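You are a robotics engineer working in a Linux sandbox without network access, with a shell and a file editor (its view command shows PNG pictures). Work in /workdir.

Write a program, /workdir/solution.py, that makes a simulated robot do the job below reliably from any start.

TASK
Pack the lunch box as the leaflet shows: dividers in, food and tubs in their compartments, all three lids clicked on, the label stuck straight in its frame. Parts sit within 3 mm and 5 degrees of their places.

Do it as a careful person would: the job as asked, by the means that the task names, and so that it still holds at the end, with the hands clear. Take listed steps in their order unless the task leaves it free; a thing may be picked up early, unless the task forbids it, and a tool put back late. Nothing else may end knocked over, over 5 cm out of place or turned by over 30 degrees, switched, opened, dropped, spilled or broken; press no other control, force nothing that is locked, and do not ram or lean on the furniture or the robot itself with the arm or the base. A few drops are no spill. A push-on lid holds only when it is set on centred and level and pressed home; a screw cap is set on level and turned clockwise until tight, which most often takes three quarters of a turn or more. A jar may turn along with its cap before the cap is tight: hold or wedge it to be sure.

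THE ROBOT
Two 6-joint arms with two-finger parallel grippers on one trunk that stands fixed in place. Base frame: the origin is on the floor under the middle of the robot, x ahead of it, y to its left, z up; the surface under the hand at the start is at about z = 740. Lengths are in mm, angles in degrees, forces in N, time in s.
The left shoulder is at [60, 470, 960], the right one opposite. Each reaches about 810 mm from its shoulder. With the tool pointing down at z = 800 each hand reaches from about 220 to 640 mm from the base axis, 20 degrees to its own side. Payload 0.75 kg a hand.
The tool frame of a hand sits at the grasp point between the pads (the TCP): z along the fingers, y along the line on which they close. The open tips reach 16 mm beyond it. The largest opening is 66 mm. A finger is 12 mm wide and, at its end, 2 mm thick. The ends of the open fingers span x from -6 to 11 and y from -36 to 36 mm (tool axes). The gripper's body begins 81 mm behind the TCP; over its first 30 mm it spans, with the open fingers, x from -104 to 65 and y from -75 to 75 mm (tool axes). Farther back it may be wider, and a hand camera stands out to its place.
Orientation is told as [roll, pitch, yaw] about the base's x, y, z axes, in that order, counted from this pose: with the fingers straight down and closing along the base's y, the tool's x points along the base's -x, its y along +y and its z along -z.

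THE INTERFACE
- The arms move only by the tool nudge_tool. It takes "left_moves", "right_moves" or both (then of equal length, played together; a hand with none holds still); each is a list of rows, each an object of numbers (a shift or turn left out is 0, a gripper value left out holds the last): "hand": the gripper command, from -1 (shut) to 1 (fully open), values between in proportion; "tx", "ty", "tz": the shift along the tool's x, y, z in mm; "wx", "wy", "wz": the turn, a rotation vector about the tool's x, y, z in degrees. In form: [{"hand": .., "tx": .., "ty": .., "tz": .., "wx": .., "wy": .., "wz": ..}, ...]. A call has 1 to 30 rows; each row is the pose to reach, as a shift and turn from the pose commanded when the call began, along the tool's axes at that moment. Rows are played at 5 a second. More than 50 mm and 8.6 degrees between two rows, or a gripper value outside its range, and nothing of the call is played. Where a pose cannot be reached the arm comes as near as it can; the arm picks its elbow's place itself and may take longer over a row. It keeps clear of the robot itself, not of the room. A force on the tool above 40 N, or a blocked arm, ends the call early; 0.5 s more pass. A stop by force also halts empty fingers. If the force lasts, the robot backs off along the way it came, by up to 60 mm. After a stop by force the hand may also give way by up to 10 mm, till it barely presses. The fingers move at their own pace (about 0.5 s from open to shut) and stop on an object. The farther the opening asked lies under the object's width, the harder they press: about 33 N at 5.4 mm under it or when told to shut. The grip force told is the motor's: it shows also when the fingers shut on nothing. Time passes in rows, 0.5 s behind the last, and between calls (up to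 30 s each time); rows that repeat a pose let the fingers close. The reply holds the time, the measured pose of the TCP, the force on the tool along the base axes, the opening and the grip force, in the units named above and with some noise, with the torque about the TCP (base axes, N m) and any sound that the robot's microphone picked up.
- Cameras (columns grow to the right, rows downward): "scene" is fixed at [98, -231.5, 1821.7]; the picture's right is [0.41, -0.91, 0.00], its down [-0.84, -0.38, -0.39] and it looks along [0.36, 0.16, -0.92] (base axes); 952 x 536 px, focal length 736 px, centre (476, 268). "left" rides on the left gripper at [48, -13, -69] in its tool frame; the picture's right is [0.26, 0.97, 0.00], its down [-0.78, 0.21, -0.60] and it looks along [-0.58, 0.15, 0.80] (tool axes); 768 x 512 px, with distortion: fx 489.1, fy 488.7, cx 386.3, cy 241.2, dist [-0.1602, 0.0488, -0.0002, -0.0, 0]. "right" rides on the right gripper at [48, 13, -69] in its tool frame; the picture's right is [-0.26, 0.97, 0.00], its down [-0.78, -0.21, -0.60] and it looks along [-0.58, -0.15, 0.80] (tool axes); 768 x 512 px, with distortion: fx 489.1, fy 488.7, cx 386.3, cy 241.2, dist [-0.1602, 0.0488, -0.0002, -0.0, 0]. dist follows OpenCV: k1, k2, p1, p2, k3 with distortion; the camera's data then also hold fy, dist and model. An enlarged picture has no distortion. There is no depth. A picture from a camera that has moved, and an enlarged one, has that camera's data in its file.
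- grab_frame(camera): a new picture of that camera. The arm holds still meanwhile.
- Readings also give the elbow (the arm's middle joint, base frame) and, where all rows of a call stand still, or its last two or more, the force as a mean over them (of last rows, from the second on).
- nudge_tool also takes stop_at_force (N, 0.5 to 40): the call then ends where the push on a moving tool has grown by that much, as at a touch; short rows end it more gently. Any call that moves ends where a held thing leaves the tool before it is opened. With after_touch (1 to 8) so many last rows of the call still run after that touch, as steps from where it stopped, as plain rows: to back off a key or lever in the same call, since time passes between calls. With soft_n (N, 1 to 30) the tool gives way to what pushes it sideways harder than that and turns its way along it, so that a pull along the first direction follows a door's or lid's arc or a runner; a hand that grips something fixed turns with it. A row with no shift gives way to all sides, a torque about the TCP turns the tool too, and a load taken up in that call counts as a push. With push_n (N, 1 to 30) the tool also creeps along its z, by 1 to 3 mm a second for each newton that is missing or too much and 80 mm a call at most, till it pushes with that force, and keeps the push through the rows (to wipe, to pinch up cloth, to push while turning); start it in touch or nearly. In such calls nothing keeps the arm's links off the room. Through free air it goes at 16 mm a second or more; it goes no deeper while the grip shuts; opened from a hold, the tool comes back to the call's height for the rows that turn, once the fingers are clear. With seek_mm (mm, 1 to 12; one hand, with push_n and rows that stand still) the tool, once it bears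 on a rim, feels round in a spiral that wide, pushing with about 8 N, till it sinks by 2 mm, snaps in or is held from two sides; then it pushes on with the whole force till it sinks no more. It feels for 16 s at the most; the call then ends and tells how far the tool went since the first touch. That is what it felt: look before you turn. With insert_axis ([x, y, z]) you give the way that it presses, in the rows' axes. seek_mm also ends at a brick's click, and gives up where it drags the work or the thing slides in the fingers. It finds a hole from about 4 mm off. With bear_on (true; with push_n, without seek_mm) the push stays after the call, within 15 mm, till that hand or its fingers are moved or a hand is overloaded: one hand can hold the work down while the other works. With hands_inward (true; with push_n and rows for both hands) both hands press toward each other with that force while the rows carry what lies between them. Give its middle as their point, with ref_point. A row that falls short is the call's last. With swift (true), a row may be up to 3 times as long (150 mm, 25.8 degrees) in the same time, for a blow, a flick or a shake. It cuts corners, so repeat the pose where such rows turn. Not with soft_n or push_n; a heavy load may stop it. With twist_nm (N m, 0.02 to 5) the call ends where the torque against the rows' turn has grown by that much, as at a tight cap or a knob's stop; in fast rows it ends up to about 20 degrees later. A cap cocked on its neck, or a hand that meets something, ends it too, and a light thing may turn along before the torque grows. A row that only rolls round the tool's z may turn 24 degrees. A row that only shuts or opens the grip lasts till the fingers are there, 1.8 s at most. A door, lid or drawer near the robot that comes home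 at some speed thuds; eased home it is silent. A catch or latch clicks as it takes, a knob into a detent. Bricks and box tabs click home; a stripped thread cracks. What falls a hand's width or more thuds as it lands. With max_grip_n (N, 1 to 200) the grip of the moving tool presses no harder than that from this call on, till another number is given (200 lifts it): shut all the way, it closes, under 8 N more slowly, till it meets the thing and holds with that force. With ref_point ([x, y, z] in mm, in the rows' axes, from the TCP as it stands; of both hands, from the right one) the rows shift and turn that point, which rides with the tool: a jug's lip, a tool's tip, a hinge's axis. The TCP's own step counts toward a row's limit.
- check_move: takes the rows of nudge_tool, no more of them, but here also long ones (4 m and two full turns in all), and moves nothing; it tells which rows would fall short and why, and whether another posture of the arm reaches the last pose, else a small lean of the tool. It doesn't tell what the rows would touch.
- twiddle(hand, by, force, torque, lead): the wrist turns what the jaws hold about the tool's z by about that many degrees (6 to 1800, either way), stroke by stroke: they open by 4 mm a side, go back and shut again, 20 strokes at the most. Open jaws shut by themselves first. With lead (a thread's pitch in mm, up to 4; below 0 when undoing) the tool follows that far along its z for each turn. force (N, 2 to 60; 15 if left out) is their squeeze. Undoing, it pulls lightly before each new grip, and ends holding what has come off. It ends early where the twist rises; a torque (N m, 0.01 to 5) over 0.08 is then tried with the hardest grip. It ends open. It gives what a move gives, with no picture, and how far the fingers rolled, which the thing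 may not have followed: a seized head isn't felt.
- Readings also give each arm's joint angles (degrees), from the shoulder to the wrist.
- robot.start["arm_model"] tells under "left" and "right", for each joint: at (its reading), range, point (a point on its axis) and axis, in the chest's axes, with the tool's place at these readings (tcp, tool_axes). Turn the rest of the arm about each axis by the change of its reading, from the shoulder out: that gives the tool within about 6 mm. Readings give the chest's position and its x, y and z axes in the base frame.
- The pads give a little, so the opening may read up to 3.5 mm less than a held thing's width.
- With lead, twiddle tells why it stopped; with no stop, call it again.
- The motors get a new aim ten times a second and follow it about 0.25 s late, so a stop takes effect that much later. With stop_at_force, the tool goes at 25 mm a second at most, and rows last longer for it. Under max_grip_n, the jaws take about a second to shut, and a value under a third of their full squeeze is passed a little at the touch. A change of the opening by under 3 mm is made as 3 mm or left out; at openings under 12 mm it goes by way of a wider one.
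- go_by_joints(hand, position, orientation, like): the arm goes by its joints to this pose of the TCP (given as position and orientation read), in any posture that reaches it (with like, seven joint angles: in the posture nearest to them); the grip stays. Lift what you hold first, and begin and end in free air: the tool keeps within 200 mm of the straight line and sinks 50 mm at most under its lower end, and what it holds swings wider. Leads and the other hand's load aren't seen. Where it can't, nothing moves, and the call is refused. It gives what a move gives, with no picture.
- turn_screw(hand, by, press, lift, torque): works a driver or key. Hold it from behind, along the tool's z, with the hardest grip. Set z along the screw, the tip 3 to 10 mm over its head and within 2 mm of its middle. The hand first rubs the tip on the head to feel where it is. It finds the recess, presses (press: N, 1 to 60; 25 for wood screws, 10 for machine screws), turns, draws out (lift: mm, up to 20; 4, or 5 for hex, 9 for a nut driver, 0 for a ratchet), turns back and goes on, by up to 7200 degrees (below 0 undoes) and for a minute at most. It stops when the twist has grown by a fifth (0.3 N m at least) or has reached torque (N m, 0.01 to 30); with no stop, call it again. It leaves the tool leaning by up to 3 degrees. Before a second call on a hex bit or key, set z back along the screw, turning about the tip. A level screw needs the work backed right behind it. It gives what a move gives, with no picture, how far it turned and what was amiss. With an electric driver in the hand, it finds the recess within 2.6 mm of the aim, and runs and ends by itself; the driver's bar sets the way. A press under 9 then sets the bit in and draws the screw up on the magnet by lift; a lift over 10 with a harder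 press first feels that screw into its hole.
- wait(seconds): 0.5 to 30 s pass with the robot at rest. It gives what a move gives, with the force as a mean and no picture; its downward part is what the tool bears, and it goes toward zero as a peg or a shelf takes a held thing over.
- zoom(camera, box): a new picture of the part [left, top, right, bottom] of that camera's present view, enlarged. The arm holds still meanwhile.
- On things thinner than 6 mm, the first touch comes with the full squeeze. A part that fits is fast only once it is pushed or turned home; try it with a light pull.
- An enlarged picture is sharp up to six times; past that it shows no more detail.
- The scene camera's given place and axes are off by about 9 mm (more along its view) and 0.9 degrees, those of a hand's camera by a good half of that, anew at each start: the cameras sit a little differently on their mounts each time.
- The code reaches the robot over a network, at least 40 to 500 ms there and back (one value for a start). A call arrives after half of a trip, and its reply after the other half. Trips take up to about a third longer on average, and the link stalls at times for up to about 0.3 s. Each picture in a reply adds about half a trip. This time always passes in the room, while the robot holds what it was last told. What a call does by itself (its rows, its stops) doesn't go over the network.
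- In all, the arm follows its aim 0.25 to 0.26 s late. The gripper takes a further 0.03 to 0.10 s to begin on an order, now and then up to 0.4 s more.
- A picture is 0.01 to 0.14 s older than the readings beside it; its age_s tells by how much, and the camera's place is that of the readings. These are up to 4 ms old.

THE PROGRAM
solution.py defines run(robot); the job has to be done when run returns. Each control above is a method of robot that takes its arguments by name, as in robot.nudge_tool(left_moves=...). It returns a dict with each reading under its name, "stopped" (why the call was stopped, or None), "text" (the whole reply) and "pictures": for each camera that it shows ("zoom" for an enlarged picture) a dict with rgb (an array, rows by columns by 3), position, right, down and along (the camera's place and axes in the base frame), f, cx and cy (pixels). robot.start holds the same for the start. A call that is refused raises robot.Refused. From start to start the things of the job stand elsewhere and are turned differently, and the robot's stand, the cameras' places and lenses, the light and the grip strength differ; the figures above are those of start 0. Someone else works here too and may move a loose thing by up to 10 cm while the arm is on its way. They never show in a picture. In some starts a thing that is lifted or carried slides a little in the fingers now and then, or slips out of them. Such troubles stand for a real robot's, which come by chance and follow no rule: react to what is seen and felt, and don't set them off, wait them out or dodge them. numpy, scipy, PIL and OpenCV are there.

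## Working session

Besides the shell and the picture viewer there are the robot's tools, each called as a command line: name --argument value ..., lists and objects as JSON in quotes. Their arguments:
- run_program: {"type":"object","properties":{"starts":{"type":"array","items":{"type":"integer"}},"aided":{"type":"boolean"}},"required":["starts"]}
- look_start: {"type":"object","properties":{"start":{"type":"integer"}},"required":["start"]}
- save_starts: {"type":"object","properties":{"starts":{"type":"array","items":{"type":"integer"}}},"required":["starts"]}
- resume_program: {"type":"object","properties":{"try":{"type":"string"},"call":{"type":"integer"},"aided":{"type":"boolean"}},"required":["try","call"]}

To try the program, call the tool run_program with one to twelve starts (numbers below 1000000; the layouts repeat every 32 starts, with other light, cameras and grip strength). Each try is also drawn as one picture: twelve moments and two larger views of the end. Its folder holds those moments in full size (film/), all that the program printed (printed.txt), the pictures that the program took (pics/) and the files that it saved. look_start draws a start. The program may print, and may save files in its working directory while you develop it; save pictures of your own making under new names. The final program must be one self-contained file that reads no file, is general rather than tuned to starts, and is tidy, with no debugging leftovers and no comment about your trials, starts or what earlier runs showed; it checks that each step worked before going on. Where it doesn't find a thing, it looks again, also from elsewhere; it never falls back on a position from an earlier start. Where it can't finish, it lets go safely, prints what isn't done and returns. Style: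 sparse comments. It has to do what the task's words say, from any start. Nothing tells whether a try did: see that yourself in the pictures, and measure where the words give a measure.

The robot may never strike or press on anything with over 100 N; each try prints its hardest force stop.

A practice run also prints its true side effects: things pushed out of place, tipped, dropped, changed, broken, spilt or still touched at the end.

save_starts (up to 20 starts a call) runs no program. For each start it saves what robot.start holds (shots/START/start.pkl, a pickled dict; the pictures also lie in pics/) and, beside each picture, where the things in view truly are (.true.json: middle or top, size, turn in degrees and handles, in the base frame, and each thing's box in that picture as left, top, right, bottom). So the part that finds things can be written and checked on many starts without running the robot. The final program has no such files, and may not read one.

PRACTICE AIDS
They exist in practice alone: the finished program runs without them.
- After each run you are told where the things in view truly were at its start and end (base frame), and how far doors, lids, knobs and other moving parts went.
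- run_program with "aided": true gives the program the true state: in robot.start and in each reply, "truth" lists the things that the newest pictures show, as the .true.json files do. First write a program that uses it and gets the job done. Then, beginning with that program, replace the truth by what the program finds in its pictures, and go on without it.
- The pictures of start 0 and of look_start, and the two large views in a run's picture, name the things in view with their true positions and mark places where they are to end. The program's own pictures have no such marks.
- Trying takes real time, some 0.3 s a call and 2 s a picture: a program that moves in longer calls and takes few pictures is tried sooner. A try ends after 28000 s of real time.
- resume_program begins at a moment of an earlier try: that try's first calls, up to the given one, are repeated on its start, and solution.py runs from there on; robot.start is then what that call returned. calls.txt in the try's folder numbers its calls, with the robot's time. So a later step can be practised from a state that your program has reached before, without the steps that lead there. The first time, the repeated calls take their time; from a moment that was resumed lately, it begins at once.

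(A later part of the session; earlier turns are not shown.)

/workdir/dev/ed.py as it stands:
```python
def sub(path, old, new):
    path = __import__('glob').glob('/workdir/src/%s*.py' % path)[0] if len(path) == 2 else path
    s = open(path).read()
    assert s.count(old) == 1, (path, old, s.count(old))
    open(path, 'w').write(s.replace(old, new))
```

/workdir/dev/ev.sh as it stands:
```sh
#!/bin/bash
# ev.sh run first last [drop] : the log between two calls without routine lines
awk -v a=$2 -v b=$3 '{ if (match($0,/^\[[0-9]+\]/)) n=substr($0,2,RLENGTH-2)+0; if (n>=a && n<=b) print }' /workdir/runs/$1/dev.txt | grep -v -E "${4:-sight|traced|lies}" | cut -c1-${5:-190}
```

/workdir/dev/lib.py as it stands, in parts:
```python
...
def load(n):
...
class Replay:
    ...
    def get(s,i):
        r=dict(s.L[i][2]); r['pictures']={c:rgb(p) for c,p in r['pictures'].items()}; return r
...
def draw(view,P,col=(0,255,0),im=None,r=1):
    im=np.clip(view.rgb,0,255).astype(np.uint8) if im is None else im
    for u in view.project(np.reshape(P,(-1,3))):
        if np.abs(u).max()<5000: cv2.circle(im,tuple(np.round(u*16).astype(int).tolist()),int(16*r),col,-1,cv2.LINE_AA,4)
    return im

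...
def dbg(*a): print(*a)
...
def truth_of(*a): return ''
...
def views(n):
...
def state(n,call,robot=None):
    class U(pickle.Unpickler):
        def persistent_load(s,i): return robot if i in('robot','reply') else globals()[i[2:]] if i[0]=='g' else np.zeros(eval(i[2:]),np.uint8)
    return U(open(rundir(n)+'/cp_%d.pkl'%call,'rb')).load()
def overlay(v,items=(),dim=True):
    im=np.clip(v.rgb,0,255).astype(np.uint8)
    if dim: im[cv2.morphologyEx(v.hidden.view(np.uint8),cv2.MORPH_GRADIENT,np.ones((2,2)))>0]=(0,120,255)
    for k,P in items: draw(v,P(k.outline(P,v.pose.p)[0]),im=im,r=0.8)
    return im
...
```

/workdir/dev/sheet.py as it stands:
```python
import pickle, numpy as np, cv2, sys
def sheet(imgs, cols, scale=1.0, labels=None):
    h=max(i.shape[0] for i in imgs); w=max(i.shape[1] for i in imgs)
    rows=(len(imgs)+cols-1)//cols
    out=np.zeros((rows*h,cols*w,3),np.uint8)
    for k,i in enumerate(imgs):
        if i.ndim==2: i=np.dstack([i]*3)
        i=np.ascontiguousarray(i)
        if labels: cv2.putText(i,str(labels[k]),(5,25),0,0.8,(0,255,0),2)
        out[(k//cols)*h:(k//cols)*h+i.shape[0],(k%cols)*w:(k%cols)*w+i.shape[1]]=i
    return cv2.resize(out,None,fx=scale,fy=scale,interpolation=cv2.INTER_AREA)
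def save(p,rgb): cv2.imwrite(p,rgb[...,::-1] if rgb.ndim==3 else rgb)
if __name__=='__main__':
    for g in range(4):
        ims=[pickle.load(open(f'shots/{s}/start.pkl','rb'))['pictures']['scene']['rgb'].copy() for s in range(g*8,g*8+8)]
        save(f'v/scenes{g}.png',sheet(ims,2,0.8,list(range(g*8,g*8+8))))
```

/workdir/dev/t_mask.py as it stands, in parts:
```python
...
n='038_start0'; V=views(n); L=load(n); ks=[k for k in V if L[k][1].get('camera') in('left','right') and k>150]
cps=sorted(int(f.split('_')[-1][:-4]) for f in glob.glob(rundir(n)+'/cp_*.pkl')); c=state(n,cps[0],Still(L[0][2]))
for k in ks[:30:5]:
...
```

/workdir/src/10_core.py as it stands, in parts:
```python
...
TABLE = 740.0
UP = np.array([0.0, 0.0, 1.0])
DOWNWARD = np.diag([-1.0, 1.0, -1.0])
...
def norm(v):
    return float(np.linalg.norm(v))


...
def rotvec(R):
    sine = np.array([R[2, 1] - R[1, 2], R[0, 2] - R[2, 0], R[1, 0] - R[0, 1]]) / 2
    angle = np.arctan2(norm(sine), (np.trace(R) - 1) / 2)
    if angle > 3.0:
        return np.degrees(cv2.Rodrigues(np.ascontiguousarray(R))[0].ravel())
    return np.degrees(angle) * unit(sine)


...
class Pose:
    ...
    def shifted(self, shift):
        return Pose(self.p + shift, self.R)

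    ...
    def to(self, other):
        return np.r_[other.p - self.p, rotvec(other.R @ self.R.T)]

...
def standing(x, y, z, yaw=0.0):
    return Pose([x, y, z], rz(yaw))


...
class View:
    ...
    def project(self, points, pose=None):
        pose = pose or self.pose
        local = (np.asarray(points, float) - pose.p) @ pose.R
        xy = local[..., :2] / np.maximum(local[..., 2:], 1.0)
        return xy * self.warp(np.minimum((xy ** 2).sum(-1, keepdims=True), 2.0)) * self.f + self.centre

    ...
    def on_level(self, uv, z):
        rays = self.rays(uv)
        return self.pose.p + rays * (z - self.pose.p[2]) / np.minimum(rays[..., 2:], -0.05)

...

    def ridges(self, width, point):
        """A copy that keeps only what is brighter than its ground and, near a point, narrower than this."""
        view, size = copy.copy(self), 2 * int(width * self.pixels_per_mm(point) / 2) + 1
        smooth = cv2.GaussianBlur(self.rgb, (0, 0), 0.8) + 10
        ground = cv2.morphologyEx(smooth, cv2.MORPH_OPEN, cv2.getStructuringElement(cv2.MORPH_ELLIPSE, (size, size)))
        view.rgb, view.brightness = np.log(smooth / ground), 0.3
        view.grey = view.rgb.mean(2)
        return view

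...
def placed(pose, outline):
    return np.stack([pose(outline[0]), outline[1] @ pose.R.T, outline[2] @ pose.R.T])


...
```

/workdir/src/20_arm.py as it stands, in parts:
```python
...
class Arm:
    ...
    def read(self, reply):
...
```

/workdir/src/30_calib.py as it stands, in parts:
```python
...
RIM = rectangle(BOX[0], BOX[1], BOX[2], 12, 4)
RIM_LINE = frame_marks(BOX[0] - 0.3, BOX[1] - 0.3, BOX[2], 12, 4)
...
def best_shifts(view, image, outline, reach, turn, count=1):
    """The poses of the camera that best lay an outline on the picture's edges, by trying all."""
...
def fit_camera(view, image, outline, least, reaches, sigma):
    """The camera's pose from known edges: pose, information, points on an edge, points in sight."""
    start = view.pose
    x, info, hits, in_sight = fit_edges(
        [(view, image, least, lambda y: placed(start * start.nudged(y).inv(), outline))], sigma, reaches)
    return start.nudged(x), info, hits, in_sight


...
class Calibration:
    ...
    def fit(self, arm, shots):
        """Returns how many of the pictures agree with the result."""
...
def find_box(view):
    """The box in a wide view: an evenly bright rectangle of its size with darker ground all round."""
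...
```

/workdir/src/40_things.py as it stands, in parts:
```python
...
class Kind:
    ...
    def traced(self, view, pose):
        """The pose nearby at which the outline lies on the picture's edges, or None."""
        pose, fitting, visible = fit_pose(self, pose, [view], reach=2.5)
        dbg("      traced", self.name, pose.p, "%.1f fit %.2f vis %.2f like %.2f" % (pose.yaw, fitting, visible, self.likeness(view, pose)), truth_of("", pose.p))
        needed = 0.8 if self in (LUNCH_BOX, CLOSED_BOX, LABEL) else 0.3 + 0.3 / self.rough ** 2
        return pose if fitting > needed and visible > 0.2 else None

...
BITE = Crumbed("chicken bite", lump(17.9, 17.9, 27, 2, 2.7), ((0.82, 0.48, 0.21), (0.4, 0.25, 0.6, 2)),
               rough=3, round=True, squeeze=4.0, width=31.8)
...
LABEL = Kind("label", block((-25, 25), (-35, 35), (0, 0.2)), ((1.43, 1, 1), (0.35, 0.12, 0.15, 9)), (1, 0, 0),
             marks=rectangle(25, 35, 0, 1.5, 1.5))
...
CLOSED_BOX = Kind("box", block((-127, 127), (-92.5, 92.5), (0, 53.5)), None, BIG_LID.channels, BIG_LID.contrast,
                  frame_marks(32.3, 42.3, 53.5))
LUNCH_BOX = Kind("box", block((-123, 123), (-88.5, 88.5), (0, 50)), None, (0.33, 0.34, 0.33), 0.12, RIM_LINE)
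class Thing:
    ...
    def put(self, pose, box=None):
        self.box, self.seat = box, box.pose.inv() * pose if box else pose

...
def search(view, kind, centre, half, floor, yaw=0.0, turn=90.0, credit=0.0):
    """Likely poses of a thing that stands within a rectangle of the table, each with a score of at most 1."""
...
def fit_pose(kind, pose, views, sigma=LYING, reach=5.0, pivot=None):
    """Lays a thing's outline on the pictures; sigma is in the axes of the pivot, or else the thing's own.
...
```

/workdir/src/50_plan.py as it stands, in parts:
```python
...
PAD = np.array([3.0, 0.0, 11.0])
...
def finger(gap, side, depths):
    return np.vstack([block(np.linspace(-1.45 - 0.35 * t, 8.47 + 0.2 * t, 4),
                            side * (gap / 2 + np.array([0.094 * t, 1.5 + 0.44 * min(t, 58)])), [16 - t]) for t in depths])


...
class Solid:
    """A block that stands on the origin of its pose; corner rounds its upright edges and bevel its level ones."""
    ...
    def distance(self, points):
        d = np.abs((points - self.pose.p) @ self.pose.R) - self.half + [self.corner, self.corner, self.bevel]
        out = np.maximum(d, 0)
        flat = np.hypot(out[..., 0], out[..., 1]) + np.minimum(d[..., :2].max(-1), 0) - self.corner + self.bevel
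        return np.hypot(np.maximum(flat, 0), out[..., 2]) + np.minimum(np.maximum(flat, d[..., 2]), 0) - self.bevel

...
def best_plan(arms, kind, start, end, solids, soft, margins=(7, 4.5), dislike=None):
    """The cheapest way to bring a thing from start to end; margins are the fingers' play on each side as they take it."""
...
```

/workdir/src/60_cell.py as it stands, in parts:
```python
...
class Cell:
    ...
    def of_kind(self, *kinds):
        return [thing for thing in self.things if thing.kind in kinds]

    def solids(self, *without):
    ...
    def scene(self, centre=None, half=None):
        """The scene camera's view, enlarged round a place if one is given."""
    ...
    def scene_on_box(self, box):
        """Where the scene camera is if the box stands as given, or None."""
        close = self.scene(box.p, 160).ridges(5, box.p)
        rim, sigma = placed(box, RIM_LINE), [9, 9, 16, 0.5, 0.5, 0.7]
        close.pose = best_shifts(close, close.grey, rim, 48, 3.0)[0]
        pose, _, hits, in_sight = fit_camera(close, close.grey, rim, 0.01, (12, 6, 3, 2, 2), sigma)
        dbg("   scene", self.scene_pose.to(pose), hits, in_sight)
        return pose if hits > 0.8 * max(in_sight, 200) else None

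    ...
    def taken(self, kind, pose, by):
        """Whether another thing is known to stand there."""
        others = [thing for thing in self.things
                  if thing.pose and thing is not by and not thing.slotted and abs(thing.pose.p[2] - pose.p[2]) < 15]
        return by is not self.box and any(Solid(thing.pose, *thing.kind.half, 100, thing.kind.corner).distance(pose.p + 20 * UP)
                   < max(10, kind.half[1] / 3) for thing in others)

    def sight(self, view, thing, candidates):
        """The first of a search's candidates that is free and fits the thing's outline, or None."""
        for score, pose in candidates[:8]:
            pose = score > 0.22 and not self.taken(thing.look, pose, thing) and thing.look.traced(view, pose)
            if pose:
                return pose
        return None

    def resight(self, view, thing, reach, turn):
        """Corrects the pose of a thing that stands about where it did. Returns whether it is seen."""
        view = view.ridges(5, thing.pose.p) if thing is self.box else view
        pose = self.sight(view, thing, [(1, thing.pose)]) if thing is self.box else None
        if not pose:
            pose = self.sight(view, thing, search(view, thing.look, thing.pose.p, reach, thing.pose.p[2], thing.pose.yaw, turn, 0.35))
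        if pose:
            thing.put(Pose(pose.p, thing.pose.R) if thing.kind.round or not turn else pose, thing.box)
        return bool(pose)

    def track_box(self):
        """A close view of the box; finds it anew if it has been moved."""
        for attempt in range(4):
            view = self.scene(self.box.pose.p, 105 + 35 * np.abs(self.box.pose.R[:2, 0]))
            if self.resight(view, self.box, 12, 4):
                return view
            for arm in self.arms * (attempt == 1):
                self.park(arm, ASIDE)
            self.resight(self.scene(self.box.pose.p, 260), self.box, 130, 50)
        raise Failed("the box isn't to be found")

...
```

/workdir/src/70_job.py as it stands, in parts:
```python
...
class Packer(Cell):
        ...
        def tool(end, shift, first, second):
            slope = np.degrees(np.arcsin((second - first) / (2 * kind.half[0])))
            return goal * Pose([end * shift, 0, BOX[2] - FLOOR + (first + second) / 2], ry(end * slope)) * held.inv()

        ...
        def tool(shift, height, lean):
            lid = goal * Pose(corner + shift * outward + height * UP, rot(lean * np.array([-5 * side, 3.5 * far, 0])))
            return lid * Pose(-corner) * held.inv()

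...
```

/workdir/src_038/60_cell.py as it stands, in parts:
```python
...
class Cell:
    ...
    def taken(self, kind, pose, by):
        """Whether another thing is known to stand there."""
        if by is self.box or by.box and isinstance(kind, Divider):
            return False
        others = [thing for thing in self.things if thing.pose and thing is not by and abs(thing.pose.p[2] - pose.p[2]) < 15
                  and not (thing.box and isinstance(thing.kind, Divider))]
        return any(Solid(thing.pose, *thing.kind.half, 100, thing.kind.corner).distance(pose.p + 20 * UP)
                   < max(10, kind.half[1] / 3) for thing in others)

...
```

View /workdir/v/a.png

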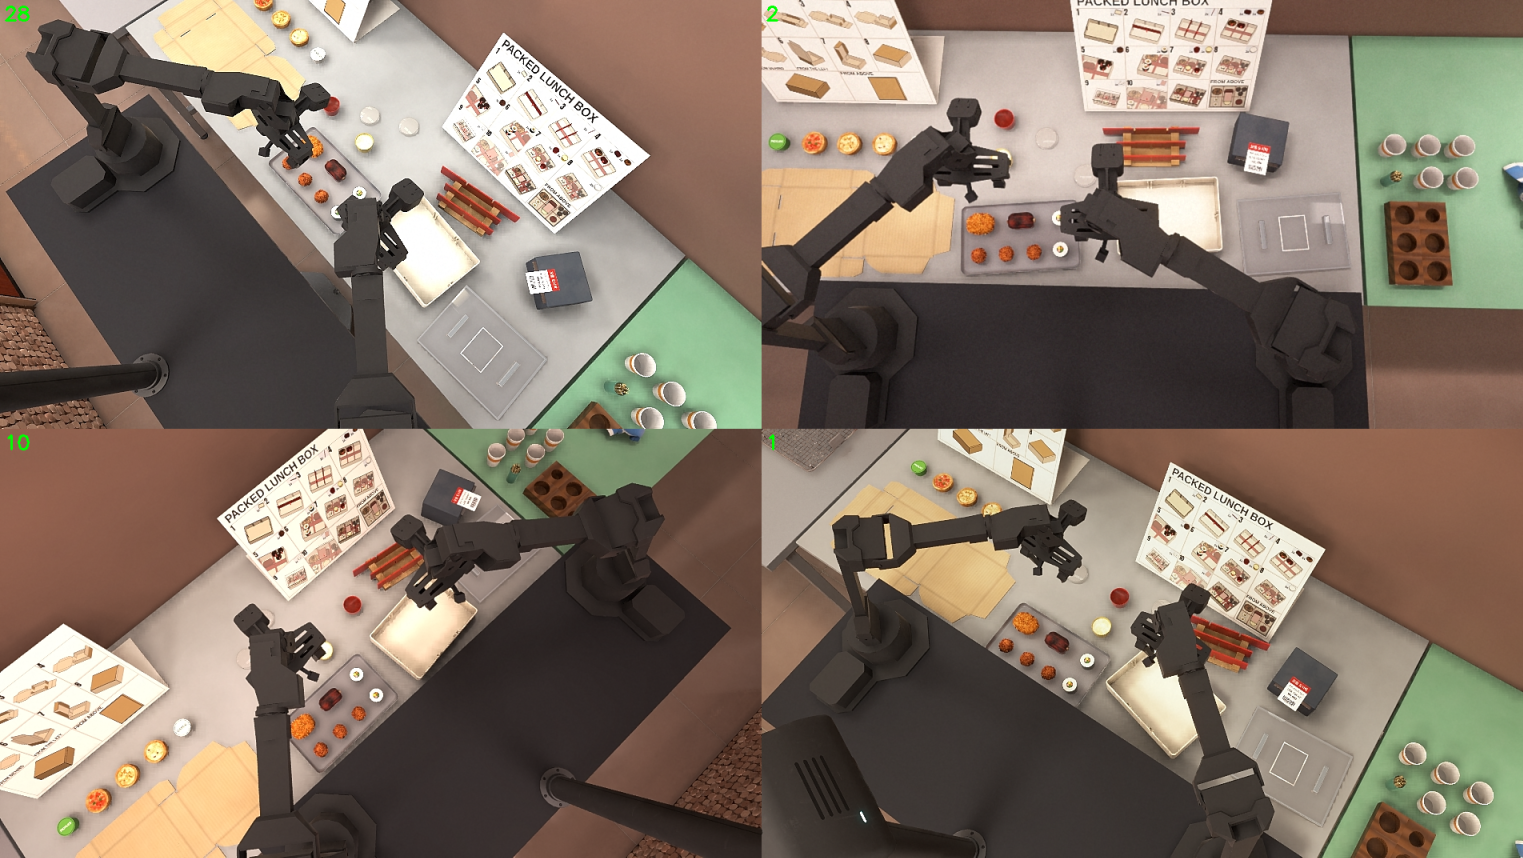

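```bash
cd /workdir && cat > /tmp/e1.py <<'EOF'
exec(open('dev/ed.py').read())
sub('10', '''    def ridges(self, width, point):
        """A copy that keeps only what is brighter than its ground and, near a point, narrower than this."""''',
'''    def ridges(self, width, point, rest=0.0):
        """A copy that shows what is brighter than its ground and, near a point, narrower than this, and a share of the rest."""''')
sub('10', "np.log(smooth / ground), 0.3", "np.log(smooth / ground) + rest * np.log(ground), 0.3")
sub('60', ".ridges(5, box.p)", ".ridges(5, box.p, 0.15)")
sub('60', "view.ridges(5, thing.pose.p) if thing is self.box else view", "view.ridges(5, thing.pose.p, 0.15 * (thing.kind is LUNCH_BOX)) if thing is self.box else view")
EOF
python3 /tmp/e1.py
cat > /tmp/t.py <<'EOF'
exec(open('/workdir/dev/lib.py').read())
import re
for d in sorted(glob.glob('/workdir/runs/041*')):
    n=os.path.basename(d); V=views(n); ks=list(V); w=V[ks[0]]; box=find_box(w); v=V[ks[1]]; rim=placed(box,RIM_LINE); out=n; P=[]
    for rest in (0,0.15,0.3):
        close=v.ridges(5,box.p,rest); close.pose=best_shifts(close, close.grey, rim, 48, 3.0)[0]
        pose,_,hits,ins=fit_camera(close, close.grey, rim, 0.01, (12, 6, 3, 2, 2), [9, 9, 16, 0.5, 0.5, 0.7]); P.append(pose)
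        v.pose,keep=pose,v.pose; uv=v.project(box(np.array([[0,0,50.],[0,0,0]]))); v.pose=P[0]; e=[v.on_level(uv[0],790)-box.p,v.on_level(uv[1],740)-box.p]; v.pose=keep
        out+=' | %d/%d %s %s'%(hits,ins,e[0][:2],e[1][:2])
    print(out)
    res=[]
    for m in list(re.finditer(r'\[(\d+)\] +sight box \[(.*?)\] (\S+) score \S+ fit (\S+) vis (\S+)',open(d+'/dev.txt').read()))[::4]:
        k=int(m[1]); v=V[k]; old=standing(*map(float,m[2].split()),float(m[3]))
        if float(m[4])<0.8 or any('lid' in t['name'] and 'round' not in t['name'] and t['centre'][2]>770 for t in v.truth): continue
        r=v.ridges(5,old.p,0.15); pose,fit,vis=fit_pose(LUNCH_BOX,old.shifted([1.5,-1,0]),[r],reach=2.5)
        f2=max(fit_pose(LUNCH_BOX,old*Pose(s),[r],reach=2.5)[1] for s in ([8,0,0],[0,8,0]))
        res.append(np.r_[old.to(pose)[[0,1,5]],fit,float(m[4]),f2])
    if res: res=np.array(res); print('    mean',res.mean(0),'min',res.min(0),'max',res.max(0))
EOF
python3 /tmp/t.py
```

```text
041_start11 | 374/374 [-0.  0.] [-0.  0.] | 374/374 [ 0.12 -0.05] [ 0.13 -0.2 ] | 372/374 [ 0.24 -0.11] [ 0.22 -0.37]
    mean [ 0.    0.02 -0.02  0.99  0.99  0.64] min [-0.32 -0.07 -0.12  0.97  0.96  0.5 ] max [0.1  0.27 0.03 1.   1.   0.77]
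041_start17 | 371/374 [-0. -0.] [-0. -0.] | 371/374 [ 0.11 -0.04] [ 0.12 -0.08] | 371/374 [ 0.21 -0.07] [ 0.2  -0.14]
    mean [0.07 0.02 0.01 0.98 0.96 0.63] min [ 0.05 -0.02 -0.02  0.94  0.89  0.53] max [0.12 0.12 0.06 0.99 0.99 0.66]
041_start18 | 374/374 [ 0. -0.] [ 0. -0.] | 374/374 [ 0.05 -0.02] [ 0.04 -0.05] | 374/374 [ 0.11 -0.06] [ 0.07 -0.11]
    mean [-0.02 -0.03  0.02  0.98  1.    0.65] min [-0.16 -0.47 -0.03  0.84  0.97  0.52] max [0.05 0.32 0.04 1.   1.   0.74]
041_start2 | 374/374 [0. 0.] [0. 0.] | 374/374 [-0.   -0.03] [-0.02 -0.05] | 374/374 [-0.01 -0.07] [-0.04 -0.1 ]
    mean [-0.03  0.01  0.02  0.99  0.99  0.63] min [-0.07 -0.04 -0.02  0.98  0.98  0.59] max [0.   0.13 0.11 0.99 1.   0.73]
041_start21 | 374/374 [-0. -0.] [-0. -0.] | 374/374 [ 0.09 -0.01] [ 0.1  -0.07] | 374/374 [ 0.15 -0.05] [ 0.16 -0.11]
    mean [ 0.01 -0.01  0.01  1.    1.    0.63] min [-0.23 -0.05 -0.11  0.98  0.98  0.6 ] max [0.08 0.13 0.05 1.   1.   0.69]
041_start26 | 373/374 [-0. -0.] [-0. -0.] | 373/374 [ 0.03 -0.04] [ 0.01 -0.03] | 372/374 [ 0.07 -0.09] [ 0.01 -0.06]
    mean [-0.05  0.06 -0.03  0.98  0.96  0.6 ] min [-0.46 -0.03 -0.1   0.8   0.8   0.5 ] max [0.07 0.56 0.05 1.   1.   0.64]
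041_start28 | 290/374 [ 0. -0.] [ 0. -0.] | 324/374 [ 0.37 -0.09] [ 0.5 -0.3] | 311/374 [ 0.52 -0.18] [ 0.57 -0.34]
041_start3 | 374/374 [-0. -0.] [-0. -0.] | 374/374 [ 0.08 -0.01] [ 0.07 -0.05] | 374/374 [ 0.15 -0.02] [ 0.13 -0.09]
    mean [ 0.06 -0.02 -0.    0.99  0.99  0.63] min [ 0.03 -0.03 -0.06  0.97  0.97  0.6 ] max [ 0.1  -0.01  0.04  1.    1.    0.75]
041_start31 | 374/374 [ 0. -0.] [ 0. -0.] | 374/374 [ 0.04 -0.01] [ 0.08 -0.06] | 374/374 [ 0.09 -0.01] [ 0.15 -0.14]
    mean [-0.01 -0.01 -0.    0.99  1.    0.62] min [-0.08 -0.03 -0.05  0.94  0.97  0.55] max [0.04 0.1  0.05 1.   1.   0.69]
041_start37 | 374/374 [0. 0.] [0. 0.] | 374/374 [ 0.01 -0.02] [ 0.05 -0.07] | 374/374 [-0.   -0.06] [ 0.1  -0.13]
    mean [-0.01 -0.01  0.03  0.99  0.99  0.63] min [-0.02 -0.03 -0.01  0.97  0.97  0.59] max [0.01 0.   0.06 1.   1.   0.73]
041_start46 | 374/374 [-0.  0.] [-0.  0.] | 374/374 [ 0.04 -0.03] [ 0.   -0.05] | 374/374 [ 0.09 -0.06] [-0.  -0.1]
    mean [ 0.01 -0.03 -0.    1.    1.    0.61] min [-0.01 -0.04 -0.04  1.    1.    0.59] max [ 0.03 -0.02  0.02  1.    1.    0.66]
041_start8 | 374/374 [-0. -0.] [-0. -0.] | 374/374 [ 0.1  -0.05] [ 0.16 -0.03] | 374/374 [ 0.21 -0.1 ] [ 0.23 -0.18]
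    mean [ 0.1  -0.04 -0.01  0.98  0.97  0.64] min [ 0.02 -0.14 -0.05  0.97  0.88  0.61] max [ 0.25 -0.01  0.01  0.99  1.    0.69]
```

```bash
cd /workdir && cat > /tmp/e1.py <<'EOF'
exec(open('dev/ed.py').read())
sub('60', '''        pose = self.sight(view, thing, [(1, thing.pose)]) if thing is self.box else None
        if not pose:
            pose = self.sight(view, thing, search(view, thing.look, thing.pose.p, reach, thing.pose.p[2], thing.pose.yaw, turn, 0.35))
''', '''        candidates = search(view, thing.look, thing.pose.p, reach, thing.pose.p[2], thing.pose.yaw, turn, 0.35)
        pose = self.sight(view, thing, candidates[:3] + [(1, thing.pose)] if thing is self.box else candidates)
''')
EOF
python3 /tmp/e1.py
cat > /tmp/t.py <<'EOF'
exec(open('/workdir/dev/lib.py').read())
import re,time
L=[]; dbg=lambda *a:L.append(a)
for d in sorted(glob.glob('/workdir/runs/041*')):
    n=os.path.basename(d); V=views(n); res=[]; t0=time.time()
    cps=sorted(int(f.split('_')[-1][:-4]) for f in glob.glob(d+'/cp_*.pkl'))
    if not cps: continue
    c=state(n,cps[0])
    for m in list(re.finditer(r'\[(\d+)\] +sight box \[(.*?)\] (\S+) score \S+ fit (\S+) vis (\S+)',open(d+'/dev.txt').read()))[::3]:
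        k=int(m[1]); v=V[k]; old=standing(*map(float,m[2].split()),float(m[3]))
        if float(m[4])<0.8 or any('lid' in t['name'] and 'round' not in t['name'] and t['centre'][2]>770 for t in v.truth): continue
        c.box.put(old*standing(*np.random.uniform(-6,6,2),0,np.random.uniform(-2,2))); L.clear()
        ok=c.resight(v,c.box,12,4); res.append(np.r_[old.to(c.box.pose)[[0,1,5]],ok,len(L)])
    res=np.array(res); print(n,len(res),'min',res.min(0),'max',res.max(0),(time.time()-t0)/len(res))
EOF
python3 /tmp/t.py; dev/ev.sh 041_start37 200 300
```

```text
041_start11 13 min [-0.32 -0.05 -0.12  1.    1.  ] max [0.11 0.27 0.05 1.   1.  ] 0.1998009314903846
041_start17 14 min [ 0.05 -0.02 -0.04  1.    1.  ] max [0.12 0.12 0.03 1.   1.  ] 0.20954791137150355
041_start18 15 min [-0.16 -0.47 -0.03  1.    1.  ] max [0.1  0.01 0.04 1.   1.  ] 0.19762403170267742
041_start2 13 min [-0.08 -0.03 -0.04  1.    1.  ] max [0.   0.14 0.15 1.   1.  ] 0.20019982411311224
041_start21 13 min [-0.38 -0.05  0.    1.    1.  ] max [0.08 3.36 0.19 1.   1.  ] 0.19504763529850885
041_start26 17 min [-0.46 -5.81 -0.63  0.    1.  ] max [0.06 0.56 0.05 1.   4.  ] 0.22555059545180378
041_start3 11 min [ 0.02 -0.02 -0.03  1.    1.  ] max [ 0.08 -0.    0.05  1.    1.  ] 0.19808689030733975
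041_start31 13 min [-0.1  -0.28 -0.04  1.    1.  ] max [0.04 0.03 0.05 1.   1.  ] 0.21617672993586615
041_start37 5 min [-0.   -0.04 -0.03  1.    1.  ] max [0.02 0.   0.06 1.   1.  ] 0.20290718078613282
041_start46 14 min [-0.07 -0.26 -0.04  1.    1.  ] max [ 0.03 -0.    0.03  1.    1.  ] 0.2104123490197318
041_start8 11 min [ 0.02 -0.04 -0.04  1.    1.  ] max [ 0.11 -0.01  0.02  1.    1.  ] 0.21673200347206809
[204]       lower [ 1.76 -1.67 -0.6  -0.22 -0.27 -0.03] [0.7 1.5 2.1]
[207]    grip [-0.49 -0.21  0.41 -0.27 -0.35  0.29] width 32.8 force 4.6
[210]    trim [ 0.81 -0.01 -0.58  0.08 -0.04  0.1 ] 52 76
[210]    in hand [ 0.54 -0.47 -0.36  0.    0.    0.  ] fit 1.03 vis 0.66 [ 370.71 -283.24  804.43] 36.8 0.5 [([372.0, -288.0, 818.0], -50.0, 1)]
[212]       lower [-0.11  0.94  0.44  0.18 -0.   -0.15] [1.3 0.3 2.6]
[213]       lower [ 0.12 -0.08 -0.22  0.35  0.14  0.19] [0.3 0.7 2.6]
[214]       lower [ 1.29 -0.27  0.37 -0.05  0.01 -0.16] [-1.9 -1.9  3.4]
[215]    release [ 0.58 -0.18  1.34 -0.03 -0.06  0.26] [ 2.3  1.9 -1.2]
== checkpoint 219 t 520.1
[219] chicken bite right boxed cost 48.0 lean 25 [ 362.69 -287.24  744.02] [ 39.5   18.74 134.95 -65.62  19.19  -7.07] [ 39.92  18.57 135.31 -66.01  19.28  -6.26]
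[221]    trim [ 0.8  -0.22 -0.61  0.04  0.01 -0.01] 73 126
[225]       lower [ 0.73  0.19  0.16 -0.09 -0.1   0.02] [-3.7 -1.6  3.9]
[226]       lower [-0.01 -0.07  0.68 -0.04 -0.06  0.05] [-2.8 -1.4  2.2]
[227]       lower [ 1.36 -0.31  1.1   0.03 -0.12 -0.1 ] [-4.8 -3.1  7.1]
[230]    grip [-1.18  0.83  0.49 -0.13  0.03  0.16] width 23.8 force 3.0
[231]    mishap the fingers missed the chicken bite
== checkpoint 234 t 552.0
FAILED the chicken bite can't be brought to its place
Traceback (most recent call last):
  File "solution.py", line 2174, in run
    c.pack(contents)
    ~~~~~~^^^^^^^^^^
  File "solution.py", line 1851, in pack
    self.fetch(thing)
    ~~~~~~~~~~^^^^^^^
  File "solution.py", line 1808, in fetch
    if self.move(thing, aside) or aside:
       ~~~~~~~~~^^^^^^^^^^^^^^
  File "solution.py", line 1775, in move
    raise Failed("the %s can't be brought to its place" % kind.name)
<run_path>.Failed: the chicken bite can't be brought to its place
real 873 s, cpu 111 s, sim 552.0
```

```bash
cd /workdir && cat > /tmp/t.py <<'EOF'
exec(open('/workdir/dev/lib.py').read())
import re,time
L=[]; dbg=lambda *a:L.append(a); ims=[]
for d in ['/workdir/runs/041_start21','/workdir/runs/041_start26']:
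    n=os.path.basename(d); V=views(n); res=[]; t0=time.time()
    cps=sorted(int(f.split('_')[-1][:-4]) for f in glob.glob(d+'/cp_*.pkl'))
    c=state(n,cps[0])
    for m in list(re.finditer(r'\[(\d+)\] +sight box \[(.*?)\] (\S+) score \S+ fit (\S+) vis (\S+)',open(d+'/dev.txt').read())):
        k=int(m[1]); v=V[k]; old=standing(*map(float,m[2].split()),float(m[3]))
        if float(m[4])<0.8 or any('lid' in t['name'] and 'round' not in t['name'] and t['centre'][2]>770 for t in v.truth): continue
        c.box.put(old*standing(*np.random.uniform(-6,6,2),0,np.random.uniform(-2,2))); L.clear()
        ok=c.resight(v,c.box,12,4)
        if not ok or norm(old.to(c.box.pose)[:2])>0.6:
            print(n,m[0],ok,old.to(c.box.pose),[l[2:4] for l in L],[t['centre'] for t in v.truth if 'cream' in t['name']]); ims.append(overlay(v,[(LUNCH_BOX,old)]))
save('v/a.png',sheet(ims[:4],2,0.8))
EOF
python3 /tmp/t.py; grep -E "^\[21[5-9]\].*lies|^\[23[1-4]\].*lies" runs/041_start37/dev.txt | cut -c1-150
```

```text
041_start26 [366]       sight box [ 394.88 -235.96  740.04] -112.0 score 1.00 fit 0.94 vis 0.52 True [ -7.96 -19.75   0.    -0.    -0.01  -0.02] [(array([ 386.92, -255.71,  740.04]), '-112.0 fit 0.86 vis 0.56 like 1.00')] [[398.0, -233.0, 765.0]]
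041_start26 [703]       sight box [ 394.94 -235.75  740.08] -112.1 score 1.00 fit 0.81 vis 0.76 False [ 3.68 -3.26  0.    0.    0.    0.15] [(array([ 393.99, -238.05,  740.08]), '-112.1 fit 0.79 vis 0.76 like 1.00'), (array([ 390.47, -246.76,  740.08]), '-112.1 fit 0.58 vis 0.77 like 1.00'), (array([ 398.43, -227.16,  740.08]), '-112.1 fit 0.51 vis 0.77 like 1.00'), (array([ 397.94, -239.64,  740.08]), '-111.9 fit 0.30 vis 0.75 like 1.00')] [[398.0, -233.0, 765.0]]
041_start26 [733]       sight box [ 392.55 -241.18  740.  ] -112.2 score 1.00 fit 1.00 vis 1.00 True [-0.44  0.56  0.    0.   -0.   -0.04] [(array([ 392.11, -240.62,  740.  ]), '-112.2 fit 0.95 vis 1.00 like 1.00')] [[395.0, -238.0, 765.0]]
041_start26 [817]       sight box [ 392.97 -239.96  740.  ] -112.2 score 1.00 fit 0.80 vis 1.00 True [-0.46  0.54  0.    0.   -0.   -0.1 ] [(array([ 392.51, -239.42,  740.  ]), '-112.3 fit 0.97 vis 1.00 like 1.00')] [[395.0, -237.0, 765.0]]
041_start26 [817]       sight box [ 392.97 -239.96  740.  ] -112.2 score 0.69 fit 0.80 vis 1.00 True [-0.46  0.54  0.    0.   -0.   -0.1 ] [(array([ 392.51, -239.42,  740.  ]), '-112.3 fit 0.97 vis 1.00 like 1.00')] [[395.0, -237.0, 765.0]]
041_start26 [819]       sight box [ 392.97 -239.97  740.  ] -112.2 score 1.00 fit 0.80 vis 1.00 True [-0.46  0.56  0.    0.   -0.   -0.1 ] [(array([ 392.51, -239.41,  740.  ]), '-112.3 fit 0.96 vis 1.00 like 1.00')] [[395.0, -237.0, 765.0]]
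041_start26 [819]       sight box [ 392.97 -239.97  740.  ] -112.2 score 0.69 fit 0.80 vis 1.00 True [-0.46  0.56  0.    0.   -0.   -0.1 ] [(array([ 392.51, -239.41,  740.  ]), '-112.3 fit 0.96 vis 1.00 like 1.00')] [[395.0, -237.0, 765.0]]
041_start26 [823]       sight box [ 392.97 -239.97  740.  ] -112.2 score 1.00 fit 0.80 vis 1.00 True [-0.45  0.56  0.    0.   -0.   -0.1 ] [(array([ 392.52, -239.41,  740.  ]), '-112.3 fit 0.97 vis 1.00 like 1.00')] [[395.0, -237.0, 765.0]]
[219]    lies long divider 0.94 [0.   0.02] ('true', array([0., 0., 0.]), 0, 0)
[219]    lies short divider 0.93 [-0.32  0.  ] ('true', array([-0.2,  0.4,  0. ]), 1, 0)
[219]    lies short divider 0.96 [0.68 0.  ] ('true', array([ 0.2, -0.4,  0. ]), 0, 0)
[219]    lies croquette True [ 1.1  -0.16] -0.6 ('true', array([ 1.2, -0.2,  0.8]), 0, 0)
[219]    lies rib True [-0.83 -0.03] 0.4 ('true', array([-1.4, -0.6, -0.4]), 0, 0)
[219]    lies chicken bite True [0.79 2.57] -60.0 ('true', array([0.3, 2.2, 0.5]), 32, 0)
[234]    lies long divider 0.93 [0.   0.01] ('true', array([0., 0., 0.]), 0, 0)
[234]    lies short divider 0.93 [-0.33  0.  ] ('true', array([-0.3,  0.1,  0. ]), 0, 0)
[234]    lies short divider 0.96 [0.69 0.  ] ('true', array([ 0.3, -0.1,  0. ]), 0, 0)
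[234]    lies croquette True [ 1.08 -0.1 ] -0.6 ('true', array([0.8, 0.3, 0.8]), 0, 0)
[234]    lies rib True [-0.85 -0.02] 0.4 ('true', array([-0.7, -0.6, -0.4]), 0, 0)
[234]    lies chicken bite True [0.77 6.05] -60.0 ('true', array([-0.1,  5.3,  0.5]), 34, 0)
```

```bash
cd /workdir && cat > /tmp/e1.py <<'EOF'
exec(open('dev/ed.py').read())
sub('60', '''        view = view.ridges(5, thing.pose.p, 0.15 * (thing.kind is LUNCH_BOX)) if thing is self.box else view
        candidates = search(view, thing.look, thing.pose.p, reach, thing.pose.p[2], thing.pose.yaw, turn, 0.35)
        pose = self.sight(view, thing, candidates[:3] + [(1, thing.pose)] if thing is self.box else candidates)
''', '''        pose = self.sight(view, thing, search(view, thing.look, thing.pose.p, reach, thing.pose.p[2], thing.pose.yaw, turn, 0.35))
''')
sub('60', '''    def track_box(self):''', '''    def resight_box(self, view, reach, turn):
        """The same for the box, which is known by thin bright lines and more likely than not stands where it did."""
        kind, before = self.box.kind, self.box.pose
        view = view.ridges(5, before.p, 0.15 * (kind is LUNCH_BOX))
        guesses = [before] + [pose for _, pose in search(view, kind, before.p, reach, TABLE, before.yaw, turn)[:3]]
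        fits = [fit_pose(kind, guess, [view], reach=2.5) for guess in guesses]
        pose, fitting, visible = max(fits, key=lambda fit: fit[1] * (fit[2] > 0.2) - norm(fit[0].p - before.p) / (20 * reach))
        dbg("      sight box", pose.p, "%.1f score 1 fit %.2f vis %.2f" % (pose.yaw, fitting, visible), truth_of("cream"))
        if fitting > 0.78 and visible > 0.2:
            self.box.put(standing(*pose.p[:2], TABLE, pose.yaw))
        return self.box.pose is not before

    def track_box(self):''')
sub('60', "if self.resight(view, self.box, 12, 4):", "if self.resight_box(view, 12, 4):")
sub('60', "self.resight(self.scene(self.box.pose.p, 260), self.box, 130, 50)", "self.resight_box(self.scene(self.box.pose.p, 260), 130, 50)")
sub('60', '''        return by is not self.box and any(Solid(thing.pose, *thing.kind.half, 100, thing.kind.corner).distance(pose.p + 20 * UP)
                   < max''', '''        return any(Solid(thing.pose, *thing.kind.half, 100, thing.kind.corner).distance(pose.p + 20 * UP)
                   < max''')
sub('40', "needed = 0.8 if self in (LUNCH_BOX, CLOSED_BOX, LABEL) else", "needed = 0.8 if self is LABEL else")
EOF
python3 /tmp/e1.py
cat > /tmp/t.py <<'EOF'
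exec(open('/workdir/dev/lib.py').read())
n='041_start37'; V=views(n); c=state(n,219); L=load(n); t=c.of_kind(BITE)[0]
plan=best_plan(c.arms,BITE,t.pose,c.box.pose*t.place,c.solids(t),c.leaflet,(4,2.5))
print(plan.cost,plan.gap,plan.taking(PAD),rotvec(plan.taking.R@DOWNWARD), (t.seat*plan.taking).R, t.seat.p)
v=V[221]; im=overlay(v,[(BITE,t.pose)]); tool=t.pose*plan.taking
for s in (1,-1): draw(v,tool(finger(plan.gap,s,np.arange(0,12,3))),(255,0,0),im=im)
draw(v,placed(c.box.pose,RIM)[0],im=im)
print(list(V))
save('v/a.png',sheet([overlay(V[210]),im,overlay(V[219],[(BITE,t.pose)]),overlay(V[234],[(BITE,t.pose)])],2,0.9))
for i in range(221,233): print(i,L[i][0],L[i][2].get('right_width'),L[i][2].get('right_finger_force'),L[i][2].get('right_position'),L[i][2].get('right_ft_force'))
EOF
python3 /tmp/t.py
```

```text
48.0232854117703 39.3 [-0.   -0.   22.06] [-25.9   -6.57  71.74] [[ 0.97  0.24  0.07]
 [ 0.19 -0.89  0.42]
 [ 0.16 -0.39 -0.91]] [61.79 64.07  4.  ]
[3, 4, 58, 59, 60, 61, 62, 63, 66, 68, 75, 76, 86, 87, 89, 95, 96, 106, 107, 109, 115, 116, 126, 127, 128, 130, 143, 145, 150, 151, 160, 161, 162, 165, 171, 172, 180, 181, 182, 184, 196, 197, 199, 209, 210, 219, 221, 234, 235]
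221 grab_frame None None None None
222 nudge_tool 40.0 0.0 [346.8, -297.0, 811.2] [-1.9, -4.0, 1.5]
223 nudge_tool 40.0 0.0 [346.8, -296.4, 811.4] [-0.3, 0.3, 0.6]
224 nudge_tool 40.0 0.0 [346.2, -294.7, 811.4] [0.9, 0.9, -1.7]
225 nudge_tool 40.0 0.0 [352.7, -295.1, 799.6] [-3.7, -1.6, 3.9]
226 nudge_tool 40.0 0.1 [357.8, -295.9, 788.2] [-2.8, -1.4, 2.2]
227 nudge_tool 39.7 0.0 [365.0, -296.7, 776.7] [-4.8, -3.1, 7.1]
228 nudge_tool 40.0 1.5 [365.1, -296.8, 776.2] [-0.7, -1.6, 3.6]
229 nudge_tool 40.0 0.1 [364.5, -297.1, 775.9] [2.0, 1.0, -0.3]
230 nudge_tool 23.8 3.0 [362.5, -295.5, 776.1] [1.4, 0.1, 3.7]
231 nudge_tool 38.9 0.1 [362.7, -295.3, 776.3] [0.6, 1.4, -0.2]
232 nudge_tool 38.9 0.1 [350.3, -295.5, 797.5] [3.5, 2.8, -4.7]
```

View /workdir/v/a.png

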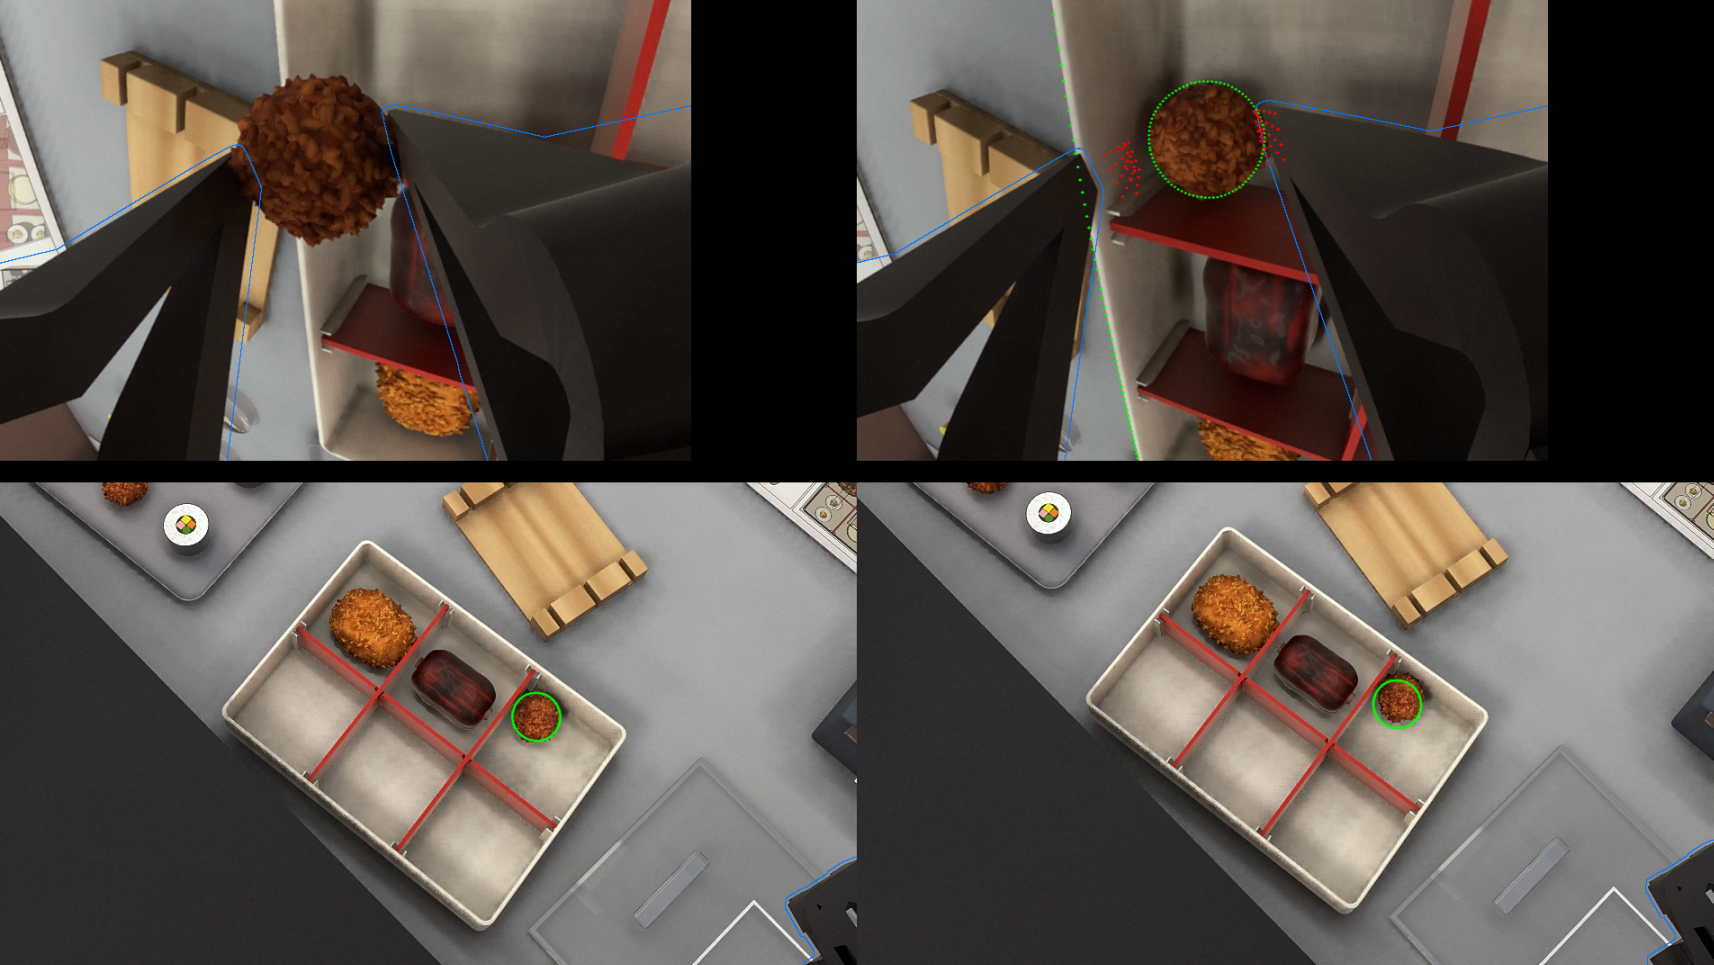

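```bash
cd /workdir && cat > dev/t_stats.py <<'EOF'
import re,sys,glob,numpy as np,collections
np.set_printoptions(precision=1,suppress=True,linewidth=200)
S=collections.defaultdict(list)
for run in sys.argv[1:]:
  for d in sorted(glob.glob('/workdir/runs/%03d_*'%int(run))):
    txt=open(d+'/dev.txt').read(); prev={}
    for blk in txt.split('== checkpoint')[1:]:
        m=re.search(r'\[(\d+)\] (croquette|rib|chicken bite|rice roll|radish tub|sauce tub|closed tub) (left|right) boxed cost (\S+) lean (\S+)',blk)
        lies=re.findall(r'lies (croquette|rib|chicken bite|rice roll|radish tub|sauce tub|closed tub) (True|False) \[(.*?)\] (\S+)(?: \(.true., array\(\[(.*?)\]\))?',blk)
        cur={}; cnt=collections.Counter()
        for k,seen,e,yaw,t in lies[-(len(lies)):]:
            key=(k,cnt[k]); cnt[k]+=1; cur[key]=(np.array(e.split(),float),np.array(t.split(','),float)[:2] if t else None,float(yaw))
        if m and 'release' in blk:
            k=m[2]; new=[key for key in cur if key[0]==k and key not in prev]
            rel=re.search(r'release \[(.*?)\]',blk)
            if new: e,t,yaw=cur[new[0]]; S[new[0]].append(np.r_[e,t if t is not None else e,yaw*(k in('rib','croquette'))]); 
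            if new and np.hypot(*e)>2.3: print(d[-11:],m[1],new[0],'first',e,t,'cost',m[4],'lean',m[5],'rel',rel[1])
            if not new: print(d[-11:],m[1],'   again',k,'cost',m[4],'lean',m[5],[(key[1],prev[key][0],cur[key][0]) for key in cur if key[0]==k and key in prev and np.hypot(*(prev[key][0]-cur[key][0]))>0.3])
        elif m and len(cur)and 'mishap' in blk: print(d[-11:],m[1],'   mishap',m[2],m[4],re.findall('mishap (.*)',blk))
        prev=cur or prev
for k,v in S.items():
    v=np.array(v); print(k,len(v),'mean',v.mean(0),'sd',v.std(0),'meas-true sd',(v[:,:2]-v[:,2:4]).std(0))
EOF
python3 dev/t_stats.py 41
```

```text
041_start17 304 ('chicken bite', 2) first [ 0.9 -2.2] [ 1.1 -1.5] cost 4.8 lean 10 rel -0.08 -0.04  0.82  0.14  0.31 -0.13
041_start17 326    again chicken bite cost 6.7 lean 0 [(2, array([ 0.9, -2.2]), array([-0.7, -1.3]))]
041_start18 220    mishap chicken bite 8.8 ['the fingers missed the chicken bite']
041_start18 242    mishap chicken bite 9.1 ['the right hand was stopped on its way', 'the right hand was stopped on its way']
041_start18 257 ('chicken bite', 0) first [1.7 1.8] [0.8 1.7] cost 9.2 lean 23 rel  0.18 -0.44  1.32  0.05 -0.18 -0.15
041_start18 278    again chicken bite cost 18.2 lean 23 [(0, array([1.7, 1.8]), array([-0.2,  1.7]))]
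/041_start2 188 ('rib', 0) first [4.2 0.1] [ 5.  -0.3] cost 4.2 lean 0 rel -0.49 -0.38  0.74  0.07  0.14 -0.  
/041_start2 211    again rib cost 4.0 lean 0 [(0, array([4.2, 0.1]), array([-0.5, -0.2]))]
/041_start2 511    again radish tub cost 4.0 lean 0 [(0, array([ 2.4, -2.2]), array([ 0.6, -0.9]))]
/041_start2 570    again closed tub cost 2.4 lean 2 [(0, array([ 1.7, -2.3]), array([0. , 0.7]))]
041_start21 223    mishap chicken bite 8.1 ['the right hand was stopped on its way', 'the right hand was stopped on its way']
041_start21 267    mishap chicken bite 14.1 ['the right hand was stopped on its way']
041_start26 253    mishap chicken bite 13.6 ['the right hand was stopped on its way']
/041_start3 249 ('chicken bite', 0) first [-1.6  1.9] [-0.9  1.4] cost 14.3 lean 25 rel -0.12  0.35  1.22 -0.61  0.23  0.58
/041_start3 270    again chicken bite cost 25.4 lean 25 [(0, array([-1.6,  1.9]), array([0.2, 1.2]))]
/041_start3 304 ('chicken bite', 1) first [-2.1  2.1] [-1.4  1.2] cost 9.4 lean 23 rel -0.25  0.58  1.65 -0.19  0.36  0.08
/041_start3 327    again chicken bite cost 18.2 lean 23 [(1, array([-2.1,  2.1]), array([-0.7,  1. ]))]
/041_start3 551    again closed tub cost 4.9 lean 10 [(0, array([-3.4,  2.4]), array([-0. ,  0.6]))]
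041_start31 162    mishap rib 4.7 ["the rib isn't where it was"]
041_start31 169 ('rib', 0) first [3.  1.3] [2.8 1. ] cost 5.4 lean 10 rel  0.22  0.1   1.83 -0.02  0.11  0.35
041_start31 189    again rib cost 6.0 lean 0 [(0, array([3. , 1.3]), array([-1.4, -0.3]))]
041_start31 540    again sauce tub cost 6.4 lean 4 [(0, array([-4.4,  1.1]), array([1.3, 1.6]))]
041_start37 197 ('chicken bite', 0) first [0.8 2.6] [0.3 2.2] cost 22.8 lean 25 rel  0.58 -0.18  1.34 -0.03 -0.06  0.26
041_start37 219    mishap chicken bite 48.0 ['the fingers missed the chicken bite']
041_start46 299    mishap chicken bite 9.2 ["the chicken bite isn't where it was"]
041_start46 308 ('chicken bite', 1) first [-1.6  1.8] [-2.1  2.1] cost 10.5 lean 23 rel  0.15  0.29  0.59 -0.03 -0.04  0.01
041_start46 333    again chicken bite cost 19.7 lean 23 [(1, array([-1.6,  1.8]), array([-0.6,  0.5]))]
041_start46 445    mishap rice roll 2.7 ['the right hand was stopped on its way']
041_start46 661    again closed tub cost 11.2 lean 10 [(1, array([-5.8, -1.4]), array([-0.6, -0.1]))]
/041_start8 413    mishap sauce tub 3.3 ["the sauce tub isn't where it was"]
('croquette', 0) 11 mean [ 0.1  0.1  0.2  0.2 -0.2] sd [0.9 0.7 1.1 0.8 0.9] meas-true sd [0.4 0.6]
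('rib', 0) 11 mean [ 0.6  0.2  0.4 -0.   0.3] sd [1.7 0.8 2.  0.6 0.5] meas-true sd [0.5 0.4]
('chicken bite', 0) 11 mean [-0.7  0.7 -0.8  0.4  0. ] sd [1.4 1.2 1.1 1.3 0. ] meas-true sd [0.5 0.6]
('chicken bite', 1) 10 mean [-1.2  0.9 -1.4  0.6  0. ] sd [0.9 0.9 1.  0.8 0. ] meas-true sd [0.7 0.6]
('chicken bite', 2) 10 mean [ 0.3 -0.3  0.3 -0.1  0. ] sd [0.9 0.9 1.1 0.8 0. ] meas-true sd [0.6 0.5]
('rice roll', 0) 10 mean [ 0.1 -0.5  0.2 -0.5  0. ] sd [1.  0.7 1.1 0.7 0. ] meas-true sd [0.6 0.5]
('rice roll', 1) 10 mean [-0.3 -0.9 -0.5 -1.3  0. ] sd [0.7 0.8 1.  0.9 0. ] meas-true sd [0.5 0.5]
('radish tub', 0) 10 mean [0.1 0.4 0.1 0.  0. ] sd [0.5 0.5 0.7 0.7 0. ] meas-true sd [0.6 0.3]
('sauce tub', 0) 10 mean [-0.2  0.3 -0.7  0.   0. ] sd [0.8 0.6 0.9 0.9 0. ] meas-true sd [0.7 0.4]
```

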